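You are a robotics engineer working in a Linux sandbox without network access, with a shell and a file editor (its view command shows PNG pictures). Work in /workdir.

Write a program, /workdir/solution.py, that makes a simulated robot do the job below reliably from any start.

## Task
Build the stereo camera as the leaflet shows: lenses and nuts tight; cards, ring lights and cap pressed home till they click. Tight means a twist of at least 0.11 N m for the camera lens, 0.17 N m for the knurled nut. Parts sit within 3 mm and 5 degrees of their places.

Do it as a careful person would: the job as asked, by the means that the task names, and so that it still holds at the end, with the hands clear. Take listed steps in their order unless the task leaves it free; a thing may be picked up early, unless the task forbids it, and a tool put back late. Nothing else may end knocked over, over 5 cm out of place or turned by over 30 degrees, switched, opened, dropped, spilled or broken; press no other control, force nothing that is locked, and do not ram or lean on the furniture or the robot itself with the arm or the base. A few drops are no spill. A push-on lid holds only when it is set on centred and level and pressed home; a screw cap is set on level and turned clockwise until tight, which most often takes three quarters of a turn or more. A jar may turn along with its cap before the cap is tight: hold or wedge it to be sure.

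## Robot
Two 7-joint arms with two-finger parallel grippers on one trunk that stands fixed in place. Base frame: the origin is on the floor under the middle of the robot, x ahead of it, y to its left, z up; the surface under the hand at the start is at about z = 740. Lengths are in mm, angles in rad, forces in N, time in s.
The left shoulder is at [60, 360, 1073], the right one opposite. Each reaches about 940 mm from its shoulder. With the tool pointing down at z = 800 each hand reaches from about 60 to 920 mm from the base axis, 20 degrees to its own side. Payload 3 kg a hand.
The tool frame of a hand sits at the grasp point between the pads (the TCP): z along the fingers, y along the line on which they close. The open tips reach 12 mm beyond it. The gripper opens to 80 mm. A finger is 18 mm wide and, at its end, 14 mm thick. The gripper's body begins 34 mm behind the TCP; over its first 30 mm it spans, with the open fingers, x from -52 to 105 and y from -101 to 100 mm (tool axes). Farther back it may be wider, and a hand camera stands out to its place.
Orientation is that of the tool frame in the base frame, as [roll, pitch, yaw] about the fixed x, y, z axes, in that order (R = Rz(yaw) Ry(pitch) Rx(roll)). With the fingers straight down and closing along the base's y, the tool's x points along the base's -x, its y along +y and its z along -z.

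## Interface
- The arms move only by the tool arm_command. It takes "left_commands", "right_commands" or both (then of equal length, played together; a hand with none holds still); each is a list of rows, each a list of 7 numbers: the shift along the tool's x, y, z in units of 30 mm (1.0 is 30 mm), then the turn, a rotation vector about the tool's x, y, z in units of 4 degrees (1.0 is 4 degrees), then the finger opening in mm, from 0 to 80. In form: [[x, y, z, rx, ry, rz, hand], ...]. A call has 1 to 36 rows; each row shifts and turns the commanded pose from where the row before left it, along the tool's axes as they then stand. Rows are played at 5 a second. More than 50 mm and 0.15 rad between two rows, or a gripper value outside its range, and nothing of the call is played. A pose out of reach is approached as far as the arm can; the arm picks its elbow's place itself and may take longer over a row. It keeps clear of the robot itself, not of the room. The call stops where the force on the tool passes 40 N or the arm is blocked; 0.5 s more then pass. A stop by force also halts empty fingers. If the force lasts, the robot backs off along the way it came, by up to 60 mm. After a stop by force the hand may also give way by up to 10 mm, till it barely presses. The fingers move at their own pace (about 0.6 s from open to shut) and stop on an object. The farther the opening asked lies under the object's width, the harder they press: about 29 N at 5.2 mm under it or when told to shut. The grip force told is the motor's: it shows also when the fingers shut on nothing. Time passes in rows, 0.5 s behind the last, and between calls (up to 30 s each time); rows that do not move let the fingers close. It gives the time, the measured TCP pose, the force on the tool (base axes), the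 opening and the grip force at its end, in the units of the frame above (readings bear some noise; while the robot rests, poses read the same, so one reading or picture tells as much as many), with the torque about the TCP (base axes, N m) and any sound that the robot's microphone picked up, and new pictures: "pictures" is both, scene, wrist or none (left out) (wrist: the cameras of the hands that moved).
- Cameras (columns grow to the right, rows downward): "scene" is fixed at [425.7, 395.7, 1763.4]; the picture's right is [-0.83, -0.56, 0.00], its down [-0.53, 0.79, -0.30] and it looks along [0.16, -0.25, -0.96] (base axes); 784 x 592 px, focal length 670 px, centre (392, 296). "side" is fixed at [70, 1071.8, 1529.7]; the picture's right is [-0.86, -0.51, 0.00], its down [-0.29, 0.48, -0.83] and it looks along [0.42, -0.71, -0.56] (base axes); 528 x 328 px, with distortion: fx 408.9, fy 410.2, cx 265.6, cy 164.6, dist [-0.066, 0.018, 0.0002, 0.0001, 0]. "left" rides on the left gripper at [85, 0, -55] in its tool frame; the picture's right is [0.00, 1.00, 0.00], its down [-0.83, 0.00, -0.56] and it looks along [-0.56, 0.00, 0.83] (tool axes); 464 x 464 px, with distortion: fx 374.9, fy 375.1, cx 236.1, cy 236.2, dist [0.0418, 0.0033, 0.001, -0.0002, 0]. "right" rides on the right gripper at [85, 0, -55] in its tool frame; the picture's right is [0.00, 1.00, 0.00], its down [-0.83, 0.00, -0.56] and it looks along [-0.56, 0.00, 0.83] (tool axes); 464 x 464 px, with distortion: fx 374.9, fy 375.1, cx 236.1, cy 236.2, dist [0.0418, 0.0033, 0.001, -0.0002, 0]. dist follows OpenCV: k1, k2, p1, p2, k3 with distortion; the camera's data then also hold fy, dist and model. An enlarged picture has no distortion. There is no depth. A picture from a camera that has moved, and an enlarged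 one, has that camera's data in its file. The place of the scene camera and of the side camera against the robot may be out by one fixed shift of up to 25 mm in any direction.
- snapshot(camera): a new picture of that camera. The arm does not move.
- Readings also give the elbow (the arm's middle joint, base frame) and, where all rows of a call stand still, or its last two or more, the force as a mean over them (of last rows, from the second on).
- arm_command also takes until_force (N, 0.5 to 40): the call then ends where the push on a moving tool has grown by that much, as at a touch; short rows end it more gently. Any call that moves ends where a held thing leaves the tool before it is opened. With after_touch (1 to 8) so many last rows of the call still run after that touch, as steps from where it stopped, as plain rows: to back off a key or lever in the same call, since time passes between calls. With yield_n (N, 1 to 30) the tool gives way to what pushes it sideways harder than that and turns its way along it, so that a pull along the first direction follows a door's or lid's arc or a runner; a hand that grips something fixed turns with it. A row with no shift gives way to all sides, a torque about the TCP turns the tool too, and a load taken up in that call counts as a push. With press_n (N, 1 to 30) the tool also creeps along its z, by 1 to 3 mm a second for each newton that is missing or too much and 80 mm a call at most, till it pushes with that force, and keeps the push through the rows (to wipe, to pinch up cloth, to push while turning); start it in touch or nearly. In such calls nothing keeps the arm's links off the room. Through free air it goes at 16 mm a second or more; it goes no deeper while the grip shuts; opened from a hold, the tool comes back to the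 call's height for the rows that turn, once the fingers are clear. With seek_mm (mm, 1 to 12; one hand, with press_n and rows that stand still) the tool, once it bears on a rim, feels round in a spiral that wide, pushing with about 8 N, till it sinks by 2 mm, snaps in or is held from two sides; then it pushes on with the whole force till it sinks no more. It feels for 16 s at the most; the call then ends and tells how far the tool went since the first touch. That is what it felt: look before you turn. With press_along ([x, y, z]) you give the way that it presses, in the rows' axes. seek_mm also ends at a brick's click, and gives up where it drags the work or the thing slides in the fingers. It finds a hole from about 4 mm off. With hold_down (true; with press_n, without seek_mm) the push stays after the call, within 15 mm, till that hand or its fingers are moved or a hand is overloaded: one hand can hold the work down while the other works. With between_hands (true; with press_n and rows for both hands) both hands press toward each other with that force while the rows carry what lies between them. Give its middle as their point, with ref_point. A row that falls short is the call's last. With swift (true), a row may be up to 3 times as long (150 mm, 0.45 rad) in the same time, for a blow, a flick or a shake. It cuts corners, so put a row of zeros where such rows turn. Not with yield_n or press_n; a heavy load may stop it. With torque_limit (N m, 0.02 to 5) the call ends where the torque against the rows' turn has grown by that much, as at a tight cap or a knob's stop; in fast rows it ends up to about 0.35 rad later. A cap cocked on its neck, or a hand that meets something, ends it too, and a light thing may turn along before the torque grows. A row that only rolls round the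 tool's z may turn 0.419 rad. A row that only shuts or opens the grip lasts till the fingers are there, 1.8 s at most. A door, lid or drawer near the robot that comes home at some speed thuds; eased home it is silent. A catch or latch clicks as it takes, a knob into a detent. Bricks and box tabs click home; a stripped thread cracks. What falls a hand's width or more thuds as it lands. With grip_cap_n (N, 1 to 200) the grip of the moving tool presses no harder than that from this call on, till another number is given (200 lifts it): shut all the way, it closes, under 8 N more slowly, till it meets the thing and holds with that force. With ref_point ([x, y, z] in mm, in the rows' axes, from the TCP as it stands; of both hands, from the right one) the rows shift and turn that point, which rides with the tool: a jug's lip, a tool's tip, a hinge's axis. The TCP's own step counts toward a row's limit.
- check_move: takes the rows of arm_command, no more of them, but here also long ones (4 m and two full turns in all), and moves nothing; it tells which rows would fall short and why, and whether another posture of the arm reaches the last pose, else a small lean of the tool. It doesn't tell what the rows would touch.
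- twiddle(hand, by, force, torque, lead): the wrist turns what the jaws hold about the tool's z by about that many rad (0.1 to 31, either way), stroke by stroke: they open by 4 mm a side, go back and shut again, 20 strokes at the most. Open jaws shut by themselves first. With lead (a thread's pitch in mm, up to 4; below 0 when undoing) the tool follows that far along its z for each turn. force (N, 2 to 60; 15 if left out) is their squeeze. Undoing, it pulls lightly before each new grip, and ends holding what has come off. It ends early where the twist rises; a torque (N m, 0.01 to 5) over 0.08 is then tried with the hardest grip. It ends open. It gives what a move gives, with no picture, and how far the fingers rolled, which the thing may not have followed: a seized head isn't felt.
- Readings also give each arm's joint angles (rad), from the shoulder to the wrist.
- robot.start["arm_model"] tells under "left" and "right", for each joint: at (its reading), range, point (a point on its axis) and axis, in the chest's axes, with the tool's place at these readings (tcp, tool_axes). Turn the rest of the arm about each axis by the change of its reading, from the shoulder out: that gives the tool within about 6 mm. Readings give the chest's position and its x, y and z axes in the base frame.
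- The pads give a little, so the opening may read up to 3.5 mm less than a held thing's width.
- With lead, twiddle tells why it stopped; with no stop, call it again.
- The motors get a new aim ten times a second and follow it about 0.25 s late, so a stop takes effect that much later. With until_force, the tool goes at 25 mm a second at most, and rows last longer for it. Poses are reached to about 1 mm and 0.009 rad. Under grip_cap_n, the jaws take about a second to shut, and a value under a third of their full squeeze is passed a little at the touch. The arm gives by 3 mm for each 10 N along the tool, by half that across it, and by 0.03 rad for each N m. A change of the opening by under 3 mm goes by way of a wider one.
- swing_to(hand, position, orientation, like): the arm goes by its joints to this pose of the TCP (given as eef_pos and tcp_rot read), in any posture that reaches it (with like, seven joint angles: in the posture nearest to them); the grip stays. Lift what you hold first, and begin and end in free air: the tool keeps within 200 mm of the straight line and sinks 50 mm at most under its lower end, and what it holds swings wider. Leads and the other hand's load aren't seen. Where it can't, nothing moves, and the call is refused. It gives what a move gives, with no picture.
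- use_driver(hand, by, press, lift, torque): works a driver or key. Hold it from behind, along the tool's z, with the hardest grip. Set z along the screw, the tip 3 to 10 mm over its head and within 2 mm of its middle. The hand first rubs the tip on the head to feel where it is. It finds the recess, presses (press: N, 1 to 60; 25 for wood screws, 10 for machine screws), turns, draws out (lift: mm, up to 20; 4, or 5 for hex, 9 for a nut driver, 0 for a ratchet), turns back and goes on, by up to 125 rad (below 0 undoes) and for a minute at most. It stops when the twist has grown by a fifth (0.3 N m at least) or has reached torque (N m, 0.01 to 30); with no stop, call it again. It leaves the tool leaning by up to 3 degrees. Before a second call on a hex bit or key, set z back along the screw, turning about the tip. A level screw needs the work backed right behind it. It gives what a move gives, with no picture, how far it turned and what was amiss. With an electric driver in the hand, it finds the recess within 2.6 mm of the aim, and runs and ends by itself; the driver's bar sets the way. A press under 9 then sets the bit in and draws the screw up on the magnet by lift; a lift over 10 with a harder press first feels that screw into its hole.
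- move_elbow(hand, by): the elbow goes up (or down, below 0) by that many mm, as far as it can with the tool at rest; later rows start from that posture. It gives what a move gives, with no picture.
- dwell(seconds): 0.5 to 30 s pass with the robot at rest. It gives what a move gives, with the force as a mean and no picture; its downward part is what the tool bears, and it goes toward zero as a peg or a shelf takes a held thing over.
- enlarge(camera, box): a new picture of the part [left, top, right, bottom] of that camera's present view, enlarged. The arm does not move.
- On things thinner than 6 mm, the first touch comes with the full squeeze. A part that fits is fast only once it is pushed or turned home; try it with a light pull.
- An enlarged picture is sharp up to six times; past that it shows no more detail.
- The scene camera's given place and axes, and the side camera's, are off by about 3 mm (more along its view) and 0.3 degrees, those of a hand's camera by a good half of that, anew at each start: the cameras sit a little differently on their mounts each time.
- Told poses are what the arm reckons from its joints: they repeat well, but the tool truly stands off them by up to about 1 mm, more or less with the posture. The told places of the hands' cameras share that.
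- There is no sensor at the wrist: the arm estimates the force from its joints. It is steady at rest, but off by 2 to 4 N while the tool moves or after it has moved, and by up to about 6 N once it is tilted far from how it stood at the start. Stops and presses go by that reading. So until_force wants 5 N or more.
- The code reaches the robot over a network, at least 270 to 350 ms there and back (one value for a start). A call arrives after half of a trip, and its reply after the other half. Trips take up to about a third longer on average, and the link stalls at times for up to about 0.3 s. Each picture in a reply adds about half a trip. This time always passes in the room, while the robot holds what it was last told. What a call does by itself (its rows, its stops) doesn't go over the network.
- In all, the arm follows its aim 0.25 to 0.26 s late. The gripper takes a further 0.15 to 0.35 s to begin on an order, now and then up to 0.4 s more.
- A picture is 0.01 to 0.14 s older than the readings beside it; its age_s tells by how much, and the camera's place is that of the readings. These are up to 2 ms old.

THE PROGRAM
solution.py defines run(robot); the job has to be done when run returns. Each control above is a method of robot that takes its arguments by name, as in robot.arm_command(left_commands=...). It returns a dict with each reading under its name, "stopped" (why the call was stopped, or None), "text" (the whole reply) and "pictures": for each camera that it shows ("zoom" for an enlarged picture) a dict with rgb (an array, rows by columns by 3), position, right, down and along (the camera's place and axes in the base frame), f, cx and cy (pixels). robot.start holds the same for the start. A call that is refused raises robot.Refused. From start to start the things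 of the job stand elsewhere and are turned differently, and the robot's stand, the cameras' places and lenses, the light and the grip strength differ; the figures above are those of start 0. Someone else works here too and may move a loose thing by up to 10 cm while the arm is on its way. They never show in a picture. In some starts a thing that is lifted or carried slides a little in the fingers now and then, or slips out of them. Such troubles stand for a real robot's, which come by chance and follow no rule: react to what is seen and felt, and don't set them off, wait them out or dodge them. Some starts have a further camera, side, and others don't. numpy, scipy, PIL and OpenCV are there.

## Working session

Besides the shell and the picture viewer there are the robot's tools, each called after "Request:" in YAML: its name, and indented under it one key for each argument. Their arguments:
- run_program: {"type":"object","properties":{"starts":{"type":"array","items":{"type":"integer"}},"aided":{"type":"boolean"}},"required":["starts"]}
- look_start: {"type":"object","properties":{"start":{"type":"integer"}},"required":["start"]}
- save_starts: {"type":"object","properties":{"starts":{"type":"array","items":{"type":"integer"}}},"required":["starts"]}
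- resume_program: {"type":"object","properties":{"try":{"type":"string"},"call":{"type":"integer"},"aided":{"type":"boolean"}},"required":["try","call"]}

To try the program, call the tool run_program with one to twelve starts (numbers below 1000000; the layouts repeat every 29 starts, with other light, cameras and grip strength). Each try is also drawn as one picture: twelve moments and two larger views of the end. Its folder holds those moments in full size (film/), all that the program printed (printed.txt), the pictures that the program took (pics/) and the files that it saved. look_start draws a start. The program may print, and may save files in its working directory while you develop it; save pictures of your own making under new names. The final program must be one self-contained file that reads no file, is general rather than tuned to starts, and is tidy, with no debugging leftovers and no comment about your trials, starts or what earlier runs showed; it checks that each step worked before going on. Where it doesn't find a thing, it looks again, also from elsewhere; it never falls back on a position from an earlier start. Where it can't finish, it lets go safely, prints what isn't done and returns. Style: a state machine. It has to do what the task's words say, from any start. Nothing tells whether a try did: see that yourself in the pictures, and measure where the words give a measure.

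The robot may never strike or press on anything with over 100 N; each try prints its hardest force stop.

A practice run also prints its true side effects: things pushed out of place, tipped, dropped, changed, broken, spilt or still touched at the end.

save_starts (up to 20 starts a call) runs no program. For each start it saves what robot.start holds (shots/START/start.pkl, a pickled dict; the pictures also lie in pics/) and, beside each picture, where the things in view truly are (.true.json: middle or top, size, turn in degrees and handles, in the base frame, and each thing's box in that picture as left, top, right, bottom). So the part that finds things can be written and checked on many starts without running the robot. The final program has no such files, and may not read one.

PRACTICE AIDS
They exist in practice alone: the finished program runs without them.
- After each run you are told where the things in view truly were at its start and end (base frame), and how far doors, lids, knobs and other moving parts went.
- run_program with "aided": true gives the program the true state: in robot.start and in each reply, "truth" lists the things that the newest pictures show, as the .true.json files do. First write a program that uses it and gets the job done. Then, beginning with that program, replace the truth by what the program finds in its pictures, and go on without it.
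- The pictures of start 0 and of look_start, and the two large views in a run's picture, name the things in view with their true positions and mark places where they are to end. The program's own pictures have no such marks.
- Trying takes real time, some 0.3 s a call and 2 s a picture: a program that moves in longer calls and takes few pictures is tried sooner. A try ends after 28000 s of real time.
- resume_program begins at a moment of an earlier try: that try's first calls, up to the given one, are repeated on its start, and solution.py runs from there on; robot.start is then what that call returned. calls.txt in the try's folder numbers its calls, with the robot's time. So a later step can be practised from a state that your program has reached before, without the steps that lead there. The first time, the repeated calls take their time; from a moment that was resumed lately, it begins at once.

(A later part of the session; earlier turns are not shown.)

```bash
cd /workdir && for s in 186 192 191 177; do echo "-- $s"; grep -E "^R " runs/029_start$s/log.txt; done; grep -n -E "^(!!|   (plan|identify|likeliest))" runs/029_start191/log.txt | sed 's/, /,/g' | cut -c1-170;  grep -n -E "^(!!|   (plan|identify|likeliest))" runs/029_start177/log.txt | sed 's/, /,/g' | cut -c1-150
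```

```text
-- 186
R normal left g 28.0  - 3 3 rel -149 z 765.0 base -79.0
R cap 31 pace 1.5 dz 0 g 27.6 2 2 4 3 3 - rel -151 z 765.0 base -79.0
R cap 31 pace 5 dz 0 g 28.5 2 2 2 - - rel -152 z 765.0 base -79.0
R cap 31 pace 5 dz -3 g 28.6 2 2 3 2 2 2 rel -156 z 765.0 base -79.0
R cap 200 pace 5 dz -3 g 40.7 2 2 2 2 3 3 rel -159 z 765.0 base -79.0
R normal right g 28.5  - - - 10 - 8 - rel -104 z 765.0 base -80.0
R cap 31 pace 1.5 dz 0 g 27.6 - - rel -105 z 765.0 base -80.0
R cap 31 pace 5 dz 0 g 28.0 - - rel -106 z 765.0 base -80.0
R cap 31 pace 5 dz -3 g 28.1 - - rel -106 z 765.0 base -80.0
R cap 200 pace 5 dz -3 g 41.3 4 - - rel -110 z 765.0 base -81.0
-- 192
R normal left g 24.3  - - - - - - - rel -178 z 765.0 base -96.0
R cap 31 pace 1.5 dz 0 g 24.0 - - rel -178 z 765.0 base -97.0
R cap 31 pace 5 dz 0 g 24.0 - - rel -178 z 765.0 base -97.0
R cap 31 pace 5 dz -3 g 24.2 - - rel -179 z 765.0 base -97.0
R cap 200 pace 5 dz -3 g 23.9 - - rel -179 z 765.0 base -97.0
R normal right g 24.3  - - - 3 2 rel 177 z 765.0 base -98.0
R cap 31 pace 1.5 dz 0 g 23.9 - - rel 176 z 765.0 base -98.0
R cap 31 pace 5 dz 0 g 24.0 - 2 2 - - rel 174 z 765.0 base -98.0
R cap 31 pace 5 dz -3 g 24.4 2 8 8 - - rel 173 z 765.0 base -99.0
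R cap 200 pace 5 dz -3 g 24.0 2 8 - - rel 172 z 765.0 base -99.0
-- 191
R normal left g 34.0  - 7 7 rel -16 z 765.0 base -96.0
R cap 31 pace 1.5 dz 0 g 34.1 9 9 10 12 10 10 rel -18 z 765.0 base -96.0
R cap 31 pace 5 dz 0 g 34.0 6 - 5 5 - - rel -19 z 765.0 base -96.0
R cap 31 pace 5 dz -3 g 34.4 5 6 5 - - rel -20 z 765.0 base -97.0
R cap 200 pace 5 dz -3 g 34.2 5 3 5 - - rel -20 z 765.0 base -97.0
R normal right g 33.6  - 11 15 rel -83 z 765.0 base -97.0
R cap 31 pace 1.5 dz 0 g 33.9 12 3 12 - - rel -84 z 765.0 base -98.0
R cap 31 pace 5 dz 0 g 34.1 4 2 - - rel -85 z 765.0 base -98.0
R cap 31 pace 5 dz -3 g 34.1 2 6 2 6 - 7 rel -86 z 765.0 base -99.0
R cap 200 pace 5 dz -3 g 33.9 2 7 2 - 7 - rel -88 z 765.0 base -99.0
-- 177
R normal left g 27.3  - - 6 - 5 4 rel 88 z 765.0 base -96.0
R cap 31 pace 1.5 dz 0 g 26.4 2 3 3 3 2 3 rel 87 z 765.0 base -96.0
R cap 31 pace 5 dz 0 g 27.2 2 - - rel 86 z 765.0 base -96.0
R cap 31 pace 5 dz -3 g 27.4 - 2 2 2 2 - rel 84 z 765.0 base -96.0
R cap 200 pace 5 dz -3 g 27.1 2 2 1 - 2 - rel 83 z 765.0 base -96.0
R normal right g 26.8  - - 2 2 rel 116 z 765.0 base -96.0
R cap 31 pace 1.5 dz 0 g 26.7 3 8 - - rel 114 z 765.0 base -97.0
R cap 31 pace 5 dz 0 g 27.2 - - rel 113 z 765.0 base -97.0
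R cap 31 pace 5 dz -3 g 27.1 - 8 - - rel 112 z 765.0 base -97.0
R cap 200 pace 5 dz -3 g 26.9 - - rel 111 z 765.0 base -97.0
33:   plan right hood step 53.8 [731.87,-85.31,805.0,98.29,0.0,0.0] -> [606.23,0.37,817.0,84.9,0.0,0.0] cost 0.13 cpu 0.1
72:   plan left nut step 24.2 [828.47,142.64,757.23,-40.0,-26.0,0.0] -> [619.18,141.18,774.55,-57.03,-26.0,0.0] cost 8.36 cpu 0.1
101:   plan left nut step 24.2 [828.47,142.64,757.23,-40.0,-26.0,0.0] -> [620.17,140.19,774.55,-56.9,-26.0,0.0] cost 8.36 cpu 0.12
234:   plan left nut relocate 24.2 [609.93,420.54,754.5,-40.0,0.0,0.0] -> [508.0,-224.0,754.5,-100.0,0.0,0.0] cost 16.66 cpu 0.7
262:   plan left nut relocate 24.2 [609.93,420.54,754.5,-40.0,0.0,0.0] -> [700.0,-80.0,754.5,-170.0,0.0,0.0] cost 18.04 cpu 0.64
271:!! grasp Setback the fingers did not get hold of the nut 
303:   identify nut sure 0.58 [610.97,421.52,753.04] lean 180 guess [611.1,421.26,748.0] truth [611.0,423.0,748.0] yaw 15.0 tilt 0 foot 740.0
305:   plan left nut tumble 24.2 [612.92,418.15,756.05,-59.95,51.0,-0.0] -> [612.92,418.15,757.62,-59.95,-30.0,0.0] cost 42.85 cpu 0.53
312:!! grasp Setback the left arm was stopped in row 4 (left hand): the force on the tool passed its limit at 40 N (the readings are from after the stop) 
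336:   plan left nut tumble 24.2 [613.13,418.27,756.05,-59.95,51.0,-0.0] -> [613.13,418.27,757.62,-59.95,-30.0,0.0] cost 42.85 cpu 0.52
362:   identify nut sure 0.53 [615.42,413.18,754.32] lean 89 guess [614.31,416.23,752.2] truth [616.0,414.0,753.0] yaw 30.0 tilt 90 foot 737.0
364:   plan left nut tumble 24.2 [611.81,420.01,761.89,117.85,56.0,0.0] -> [611.81,420.01,757.03,-2.15,-28.27,0.0] cost 23.05 cpu 0.23
389:   identify nut sure 0.64 [620.28,418.49,748.1] lean 0 guess [618.57,419.76,748.1] truth [621.0,420.0,748.0] yaw -108.0 tilt 0 foot 740.0
391:   plan left nut relocate 24.2 [620.28,418.49,754.6,-10.92,0.0,0.0] -> [532.0,-224.0,754.5,-90.92,0.0,0.0] cost 16.74 cpu 0.61
416:   plan right nut step 24.2 [532.6,-224.1,757.23,78.98,-26.0,0.0] -> [587.06,-141.02,774.24,121.37,-26.0,0.0] cost 8.63 cpu 0.07
33:   plan left hood relocate 21.8 [841.63,154.81,832.18,-34.89,-10.0,0.0] -> [724.0,112.0,832.18,-34.89,-10.0,0.0] cost 14.71 cpu 0.52
57:   plan left hood step 53.8 [724.94,113.23,805.0,-94.9,0.0,0.0] -> [590.05,196.9,817.0,-95.54,0.0,0.0] cost 0.21 cpu 0.11
98:   identify hood sure 0.62 [731.91,112.58,788.71] lean 16 guess [724.94,113.23,782.0] truth [733.0,114.0,788.0] yaw 85.0 tilt 16 foot 740.0
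100:   plan left hood tumble 53.8 [724.16,120.82,817.73,84.71,12.0,-16.29] -> [724.16,120.82,812.23,84.71,12.06,0.0] cost 5.44 cpu 0.39
116:!! set_down Setback the hood does not go in 
158:   identify hood sure 0.71 [731.59,112.96,787.65] lean 18 guess [732.22,112.11,788.71] truth [733.0,114.0,788.0] yaw 85.0 tilt 16 foot 740.0
160:   plan right hood tumble 53.8 [721.72,106.22,816.65,85.14,-12.0,-17.71] -> [721.72,106.22,812.42,85.14,-12.21,0.0] cost 8.3 cpu 0.41
177:!! set_down Setback the hood does not go in 
223:   identify hood sure 0.79 [733.64,113.8,788.7] lean 17 guess [733.96,114.17,787.65] truth [735.0,116.0,788.0] yaw 85.0 tilt 16 foot 740.0
225:   plan left hood tumble 53.8 [730.12,114.13,800.64,-94.9,0.0,16.54] -> [724.0,88.0,794.45,-94.9,-0.27,0.0] cost 11.92 cpu 0.39
233:!! grasp Setback the fingers did not get hold of the hood 
264:   identify hood sure 0.62 [734.85,113.59,789.12] lean 16 guess [734.28,114.24,788.7] truth [736.0,115.0,788.0] yaw 85.0 tilt 16 foot 740.0
266:   plan left hood tumble 53.8 [727.1,121.76,818.11,85.14,12.0,-16.2] -> [756.0,152.0,812.18,85.14,12.03,0.0] cost 14.47 cpu 0.4
282:!! set_down Setback the hood does not go in 
324:   identify hood sure 0.66 [734.48,114.38,787.36] lean 18 guess [735.29,112.78,789.12] truth [736.0,116.0,788.0] yaw 85.0 tilt 16 foot 740.0
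326:   plan left hood tumble 53.8 [725.96,122.51,815.63,84.97,12.0,-18.02] -> [756.0,184.0,811.76,84.97,11.7,0.0] cost 14.79 cpu 0.37
342:!! set_down Setback the hood does not go in 
384:   identify hood sure 0.77 [738.12,113.39,789.02] lean 16 guess [736.3,114.26,787.36] truth [739.0,115.0,788.0] yaw 84.0 tilt 16 foot 740.0
386:   plan left hood tumble 53.8 [730.36,121.82,818.33,84.04,12.0,-16.33] -> [724.0,152.0,812.51,84.04,12.28,0.0] cost 13.54 cpu 0.33
402:!! set_down Setback the hood does not go in 
444:   identify hood sure 0.59 [739.01,114.31,789.24] lean 16 guess [738.81,113.29,789.02] truth [740.0,116.0,788.0] yaw 84.0 tilt 16 foot 740.0
446:   plan left hood tumble 53.8 [731.41,122.75,818.37,83.48,12.0,-16.29] -> [724.0,88.0,812.33,83.48,12.14,0.0] cost 14.51 cpu 0.38
462:!! set_down Setback the hood does not go in 
504:   identify hood sure 0.73 [740.49,113.41,788.95] lean 16 guess [739.35,113.91,789.24] truth [742.0,115.0,788.0] yaw 84.0 tilt 16 foot 740.0
506:   plan left hood tumble 53.8 [732.98,121.69,817.66,83.71,12.0,-16.25] -> [756.0,120.0,811.93,83.71,11.83,0.0] cost 14.54 cpu 0.37
522:!! set_down Setback the hood does not go in 
566:   identify hood sure 0.78 [740.53,111.87,788.73] lean 16 guess [740.88,112.99,788.95] truth [741.0,114.0,788.0] yaw 84.0 tilt 16 foot 740.0
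568:   plan right hood tumble 53.8 [731.38,105.49,817.25,83.64,-12.0,-16.38] -> [724.0,56.0,811.77,83.64,-11.71,0.0] cost 15.06 cpu 0.33
587:!! set_down Setback the hood does not go in 
632:   identify hood sure 0.60 [741.44,112.89,788.91] lean 16 guess [741.14,112.97,788.73] truth [743.0,114.0,788.0] yaw 84.0 tilt 16 foot 740.0
634:   plan right hood tumble 53.8 [732.24,106.41,817.82,83.63,-12.0,-16.27] -> [692.0,-40.0,812.11,83.63,-11.97,0.0] cost 14.93 cpu 0.35
651:!! set_down Setback the hood does not go in 
696:   identify hood sure 0.75 [741.88,113.29,788.64] lean 17 guess [742.63,113.18,788.91] truth [743.0,115.0,788.0] yaw 84.0 tilt 16 foot 740.0
698:   plan right hood tumble 53.8 [732.36,106.72,817.85,83.79,-12.0,-16.69] -> [724.0,24.0,812.46,83.79,-12.24,0.0] cost 15.33 cpu 0.35
718:!! set_down Setback the hood does not go in 
762:   identify hood sure 0.75 [742.69,112.68,788.66] lean 16 guess [742.93,113.57,788.64] truth [744.0,114.0,788.0] yaw 83.0 tilt 16 foot 740.0
764:   plan right hood tumble 53.8 [733.56,106.37,817.29,83.03,-12.0,-16.16] -> [692.0,-72.0,811.84,83.03,-11.76,0.0] cost 15.19 cpu 0.38
781:!! set_down Setback the hood does not go in 
826:   identify hood sure 0.80 [760.72,111.93,782.0] lean 0 guess [743.7,113.42,788.66] truth [762.0,114.0,782.0] yaw 83.0 tilt 0 foot 740.0
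828:   plan left hood step 53.8 [760.72,111.93,805.0,-97.3,0.0,0.0] -> [590.4,197.25,817.35,-95.54,0.0,0.0] cost 0.22 cpu 0.11
866:   plan left nut step 24.2 [615.71,564.24,757.23,-10.0,-26.0,0.0] -> [603.78,337.4,774.78,-57.58,-26.0,0.0] cost 8.6 cpu 0.11
894:   plan left nut step 24.2 [615.71,564.24,757.23,-10.0,-26.0,0.0] -> [605.83,337.38,774.78,-57.77,-26.0,0.0] cost 8.6 cpu 0.11
905:!! grasp Setback the fingers did not get hold of the nut 
939:   identify nut sure 0.00 [622.42,562.16,752.04] lean 90 guess [616.36,562.15,748.0] truth [529.0,548.0,748.0] yaw 36.0 tilt 0 foot 740.0
940:!! examine Setback the nut is not where it was thought to be 
974:   identify nut sure 0.82 [528.11,546.71,748.1] lean 0 guess [527.85,547.49,748.0] truth [529.0,548.0,748.0] yaw 36.0 tilt 0 foot 740.0
976:   plan left nut step 24.2 [528.11,546.71,757.33,-43.1,-26.0,0.0] -> [605.07,337.4,774.78,-57.74,-26.0,0.0] cost 8.68 cpu 0.12
1120:   plan left nut relocate 24.2 [683.32,355.79,754.5,-10.0,0.0,0.0] -> [580.0,-32.0,754.5,-70.0,0.0,0.0] cost 16.57 cpu 0.53
1131:!! carry Setback the nut has left the fingers 
1153:   likeliest nut 6 merit 0.73 [708.0,492.0,748.0] truth [694.0,343.0,753.0] yaw -145.0 tilt 90 foot 735.0
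1166:   identify nut sure 0.16 [711.85,487.17,748.1] lean 180 guess [708.0,492.0,748.0] truth [694.0,343.0,753.0] yaw -145.0 tilt 90 foot 735.0
1167:!! examine Setback the nut is not where it was thought to be 
1201:   identify nut sure 0.64 [692.69,341.06,752.19] lean 90 guess [695.52,338.85,748.0] truth [694.0,343.0,753.0] yaw -145.0 tilt 90 foot 735.0
1203:   plan left nut tumble 16.0 [692.69,341.06,757.19,-145.21,0.0,0.0] -> [692.69,341.06,757.19,-115.21,-0.0,0.0] cost 27.94 cpu 0.32
1233:   plan left nut tumble 16.0 [692.69,341.06,757.19,-145.21,0.0,0.0] -> [692.69,341.06,757.19,-115.21,-0.0,0.0] cost 27.94 cpu 0.29
1245:!! carry Setback the nut has left the fingers 
1279:   identify nut sure 0.70 [695.98,340.85,748.1] lean 180 guess [695.95,340.63,748.0] truth [697.0,342.0,748.0] yaw -103.0 tilt 180 foot 740.0
1281:   plan left nut tumble 24.2 [698.04,344.27,756.05,58.89,51.0,-0.0] -> [756.0,312.0,758.39,28.89,-30.0,0.0] cost 47.97 cpu 0.68
1296:!! set_down Setback the left arm was stopped in row 7 (left hand): the arm was blocked (forearm on something outside) 
1304:!! set_down Setback the left arm was stopped in row 7 (left hand): the arm was blocked (forearm on something outside) 
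1312:!! set_down Setback the left arm was stopped in row 7 (left hand): the arm was blocked (forearm on something outside) 
1358:   identify nut sure 0.70 [695.96,341.22,748.1] lean 180 guess [695.82,340.86,748.1] truth [697.0,343.0,748.0] yaw -104.0 tilt 180 foot 740.0
1360:   plan left nut tumble 24.2 [696.88,345.0,756.05,76.38,51.0,0.0] -> [756.0,376.0,758.39,46.38,-30.0,0.0] cost 47.96 cpu 0.61
1375:!! set_down Setback the left arm was stopped in row 7 (left hand): the arm was blocked (forearm on something outside) 
1383:!! set_down Setback the left arm was stopped in row 7 (left hand): the arm was blocked (forearm on something outside) 
1391:!! set_down Setback the left arm was stopped in row 6 (left hand): the arm was blocked (forearm on something outside) 
1437:   identify nut sure 0.70 [695.48,342.38,748.1] lean 180 guess [695.81,341.3,748.1] truth [696.0,344.0,748.0] yaw -104.0 tilt 180 foot 740.0
1439:   plan left nut tumble 24.2 [697.48,345.72,756.05,59.24,51.0,0.0] -> [724.0,408.0,758.39,-0.76,-30.0,0.0] cost 47.82 cpu 0.58
1464:   identify nut sure 0.79 [709.03,407.28,748.1] lean 0 guess [731.24,407.9,752.2] truth [710.0,409.0,748.0] yaw -18.0 tilt 0 foot 740.0
1466:   plan left nut relocate 24.2 [709.03,407.28,754.6,-43.89,0.0,0.0] -> [580.0,-32.0,754.5,-63.89,0.0,0.0] cost 16.46 cpu 0.49
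1491:   plan right nut step 24.2 [580.73,-32.28,757.23,36.43,-26.0,0.0] -> [574.79,57.18,773.94,121.97,-26.0,0.0] cost 8.39 cpu 0.09
```

```bash
cd /workdir && ls && wc -l src/* && cat build.sh && cat src/d_arm.py
```

```text
__pycache__
brief.sh
build.sh
collect1.py
crop.py
dev.py
drops.py
ed.py
exp2.py
exp3.py
exp_common.py
exp_drop.py
exp_head.py
exp_hood.py
exp_nut.py
exp_slip.py
exp_tight.py
fake.py
fin.py
fk.py
leaf.py
lib0.py
lib1.py
meas.py
mont.py
pics
rat.py
rect.py
runs
sd.py
sd2.py
seg.sh
short.sh
shots
slides.py
slips.py
solution.py
src
src_017
src_019
src_024
src_027
start0
t1.py
t10.py
t11.py
t12.py
t13.py
t14.py
t15.py
t16.py
t2.py
t3.py
t4.py
t5.py
t6.py
t7.py
t8.py
t9.py
tab.py
v
viewdata.py
viewsurvey.py
why.sh
   269 src/a_shapes.py
   249 src/b_vision.py
   201 src/c_survey.py
   211 src/c_tumbled.py
   221 src/d_arm.py
   555 src/e_plan.py
   612 src/f_build.py
    77 src/z_debug.py
  2395 total
#!/bin/bash
# build.sh [debug] [extra file]
cd /workdir
cat src/[a-y]_*.py > solution.py
if [ "$1" = debug ]; then
  echo "STATES_TO_LOG = [n for n in 'survey calibrate choose examine sight approach grasp carry set_down put_down fasten start_thread spin ratchet tighten push_home inspect tick_off recover finish'.split() if hasattr(Builder, n)]" >> solution.py
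  cat src/z_debug.py >> solution.py
  [ -n "$2" ] && cat $2 >> solution.py
fi
python -m py_compile solution.py && wc -l solution.py


# ---------------------------------------------------------------------------------------------
# The arms
# ---------------------------------------------------------------------------------------------
# A pose is [x, y, z, yaw, tilt, roll]. At zero angles the fingers point down and close along y,
# with the camera on the robot's side. A tilt above zero raises the camera.

# Paces, in mm and degrees a row.
SWIFT, STEADY, LADEN, GUARDED, CREEP = (70, 16), (45, 8), (34, 8), (5, 4), (2, 1.5)
STROKE = (30, 21)
UPPER_ARM, FOREARM, FULL_STRETCH = 326.5, 392.5, 719.0
MISHAPS = ('left the tool', 'passed its limit', 'blocked')


class Setback(Exception):
    """A step did not go as planned."""


class OutOfReach(Setback):
    """An arm did not get to where it was sent."""


def tool_axes(poses):
    angles = np.asarray(poses)[..., [3, 5, 4]] + [0, 0, 180]
    return Rotation.from_euler('ZXY', angles, degrees=True).as_matrix()


def pose_from(position, axes, near_yaw):
    yaw, roll, tilt = Rotation.from_matrix(axes).as_euler('ZXY', degrees=True)
    return np.r_[position, near_yaw + wrap(yaw - near_yaw), wrap(tilt - 180), roll]


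def at_height(pose, z):
    return np.r_[pose[:2], z, pose[3:]]


def screwed(pose, degrees):
    """The pose after a clockwise turn about the vertical through the TCP."""
    return pose - degrees * np.eye(6)[3]


def in_tool(thing, pose):
    axes = tool_axes(pose)
    return thing.placed((thing.position - pose[:3]) @ axes, axes.T @ thing.axes)


def in_room(load, pose):
    axes = tool_axes(pose)
    return load.placed(pose[:3] + axes @ load.position, axes @ load.axes)


def turned_about(pose, centre, degrees):
    """The pose after a turn about the vertical through `centre`."""
    place = centre[:2] + turn(Z, degrees)[:2, :2] @ (pose[:2] - centre[:2])
    return np.r_[place, pose[2], pose[3] + degrees, pose[4:]]


class Arm:
    """One arm: collects rows, plays them, and keeps track of its pose and of what it holds."""

    def __init__(self, robot, side):
        self.robot, self.side, self.reply = robot, side, robot.start
        self.sign = 1 if side == 'left' else -1
        self.shoulder = np.array(robot.start['chest position']) + [60, 360 * self.sign, 0]
        self.twist_range = (-164 - 45 * self.sign, 164 - 45 * self.sign)
        self.rows, self.opening, self.clicked = [], 80.0, False
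        self.mount, self.load = None, None
        self.take_bearings()

    def take_bearings(self):
        """Reads the pose afresh, counting the turns of the wrist from its last joint."""
        twist = self.sign * np.degrees(self.reading('joint angles')[6])
        self.pose = np.array([0, 0, 0, self.bearing(self.reading('eef_pos')) + twist, 0, 0])
        self.pose = self.measured

    def reading(self, name):
        return np.array(self.reply[f'{self.side}_{name}'], float)

    def grips(self, width):
        return abs(self.reading('grip_width') - width) < 2.5 and self.reading('grip_force') > 3

    @property
    def measured(self):
        axes = Rotation.from_euler('xyz', self.reading('tcp_rot')).as_matrix()
        return pose_from(self.reading('eef_pos'), axes, self.pose[3])

    @property
    def held(self):
        return in_room(self.load, self.measured)

    def pose_for(self, target, near):
        """The pose, close to `near`, that has the load upright at a target."""
        axes = tool_axes(near)
        axes = Rotation.from_rotvec(np.cross(axes @ self.load.axes[:, 2], Z)).as_matrix() @ axes
        if target.kind in SYMMETRY:
            yaw = self.load.placed(target.position, axes @ self.load.axes).yaw
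            axes = turn(Z, wrap(target.yaw - yaw, min(SYMMETRY[target.kind], 180))) @ axes
        return pose_from(target.position - axes @ self.load.position, axes, near[3])

    def bearing(self, points):
        off = points[..., :2] - self.shoulder[:2]
        return np.degrees(np.arctan2(off[..., 1], off[..., 0]))

    def posture(self, poses):
        """For each pose: the stretch of the arm, the twist of its wrist, the wrist's place."""
        axes = tool_axes(poses)
        flange = poses[:, :3] - 207 * axes[:, :, 2] - self.shoulder

        def outward(forearm):
            return unit(forearm - axes[:, :, 2] * (forearm * axes[:, :, 2]).sum(1, keepdims=True))

        wrist = flange - 88 * outward(flange)
        stretch, along = np.linalg.norm(wrist, axis=1), unit(wrist)
        bend = (stretch ** 2 + FOREARM ** 2 - UPPER_ARM ** 2) / (2 * stretch * FOREARM)
        bend = bend.clip(-1, 1)
        away = outward(along * bend[:, None]
                       - unit(Z - along * along[:, 2:]) * np.sqrt(1 - bend ** 2)[:, None])
        own, rough = np.einsum('ni,nij->nj', away, axes), poses[:, 3] - self.bearing(poses)
        twist = rough + wrap(np.degrees(np.arctan2(-own[:, 1], -own[:, 0])) - rough)
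        return stretch, twist, self.shoulder + flange - 88 * away

    def drawn_in(self, poses):
        """The poses, those out of reach moved toward the shoulder."""
        poses = np.array(poses, float)
        for _ in range(4):
            excess = np.maximum(self.posture(poses)[0] - (FULL_STRETCH - 4), 0)
            poses[:, :2] -= unit(poses[:, :2] - self.shoulder[:2]) * excess[:, None]
        return poses

    def to(self, goal, pace=STEADY):
        """Adds the rows that lead to a pose."""
        change = goal - self.pose
        count = max(np.linalg.norm(change[:3]) / pace[0], np.linalg.norm(change[3:]) / pace[1], 1)
        for pose in np.linspace(self.pose, goal, int(np.ceil(count - 1e-6)) + 1)[1:]:
            axes = tool_axes(self.pose)
            rotation = Rotation.from_matrix(axes.T @ tool_axes(pose)).as_rotvec(degrees=True)
            self.rows.append([*((pose - self.pose)[:3] @ axes / 30).tolist(),
                              *(rotation / 4).tolist(), self.opening])
            self.pose = pose
        return self

    def to_height(self, z, pace=STEADY):
        return self.to(at_height(self.pose, z), pace)

    def to_over(self, goal, height):
        """Moves level till it is over a pose, then down to `height` above it."""
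        self.to(at_height(goal, self.pose[2]))
        self.to_height(min(self.pose[2], goal[2] + height), (25, 2)).play()

    def wait(self, count=1):
        self.rows += [[0.0] * 6 + [self.opening]] * count
        return self

    def grip(self, opening):
        self.opening = float(np.clip(opening, 0, 80))
        return self.wait()

    def play(self, **options):
        """Plays the rows collected. Only a move that feels its way may stop early."""
        rows, self.rows = self.rows, []
        if 'press_n' in options:
            options['press_along'] = (-Z @ tool_axes(self.measured)).tolist()
        for first in range(0, len(rows), 36):
            self.reply = self.robot.arm_command(
                **{f'{self.side}_commands': rows[first:first + 36]}, **options)
            self.clicked |= any(line.startswith('heard') and ('snap' in line or 'click' in line)
                                for line in self.reply['text'].splitlines())
            if self.reply['stopped']:
                break
        feels = bool(options.keys() & {'until_force', 'press_n', 'torque_limit'})
        stopped, measured = self.reply['stopped'], self.measured
        if stopped or 'seek_mm' in options:
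            self.pose = measured
        elif 'press_n' in options:
            self.pose[2] = measured[2] - 0.3 * options['press_n']
        elif not feels:
            slack = np.array([0.8, 0.8, 0.8, 0.5, 0.5, 0.5])
            self.pose = measured + np.clip(self.pose - measured, -slack, slack)
        if self.load and (self.reading('grip_width') < 4 or self.reading('grip_force') < 3):
            raise Setback(f'the {self.load.kind} has left the fingers')
        if stopped and (not feels or any(word in stopped for word in MISHAPS)):
            raise Setback(f'the {self.side} arm was {stopped.split(";")[0]}')
        return bool(stopped)

    def twiddle(self, **options):
        """Turns what stands between the fingers. Tells whether it reached the torque asked for."""
        self.reply = self.robot.twiddle(hand=self.side, **options)
        self.opening = float(self.reading('grip_width'))
        self.take_bearings()
        return 'torque asked' in (self.reply['stopped'] or '')

    @property
    def is_wound(self):
        """Whether the joints that turn about the arm's length are far from their middle."""
        return np.abs(self.reading('joint angles')[[0, 2, 4]]).max() > 1.5

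    def unwind(self, pose):
        """Swings to a pose in free air, in the posture that the arm began with."""
        self.reply = self.robot.swing_to(
            hand=self.side, position=pose[:3].tolist(),
            orientation=Rotation.from_matrix(tool_axes(pose)).as_euler('xyz').tolist(),
            like=list(self.robot.start[f'{self.side}_joint angles']))
        self.take_bearings()

    def reaches(self, poses):
        """Asks the robot whether the arm could go through these poses from where it stands."""
        start = self.pose
        for pose in poses:
            self.to(pose, (200, 30))
        rows, self.rows, self.pose = self.rows[:36], [], start
        reply = self.robot.check_move(**{f'{self.side}_commands': rows})
        return 'would fall short' not in reply['text']

    def look(self):
        """A new picture of the hand's camera."""
        width = self.robot.start['pictures'][self.side]['rgb'].shape[1]
        picture = self.robot.enlarge(camera=self.side, box=[0, 0, width, width])['pictures']['zoom']
        pose, opening = self.measured, float(self.reading('grip_width'))
        hand = Thing('hand', pose[:3], tool_axes(pose), fingers(opening, 1))
        return View(picture, hand, np.zeros(6) if self.mount is None else self.mount)
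```

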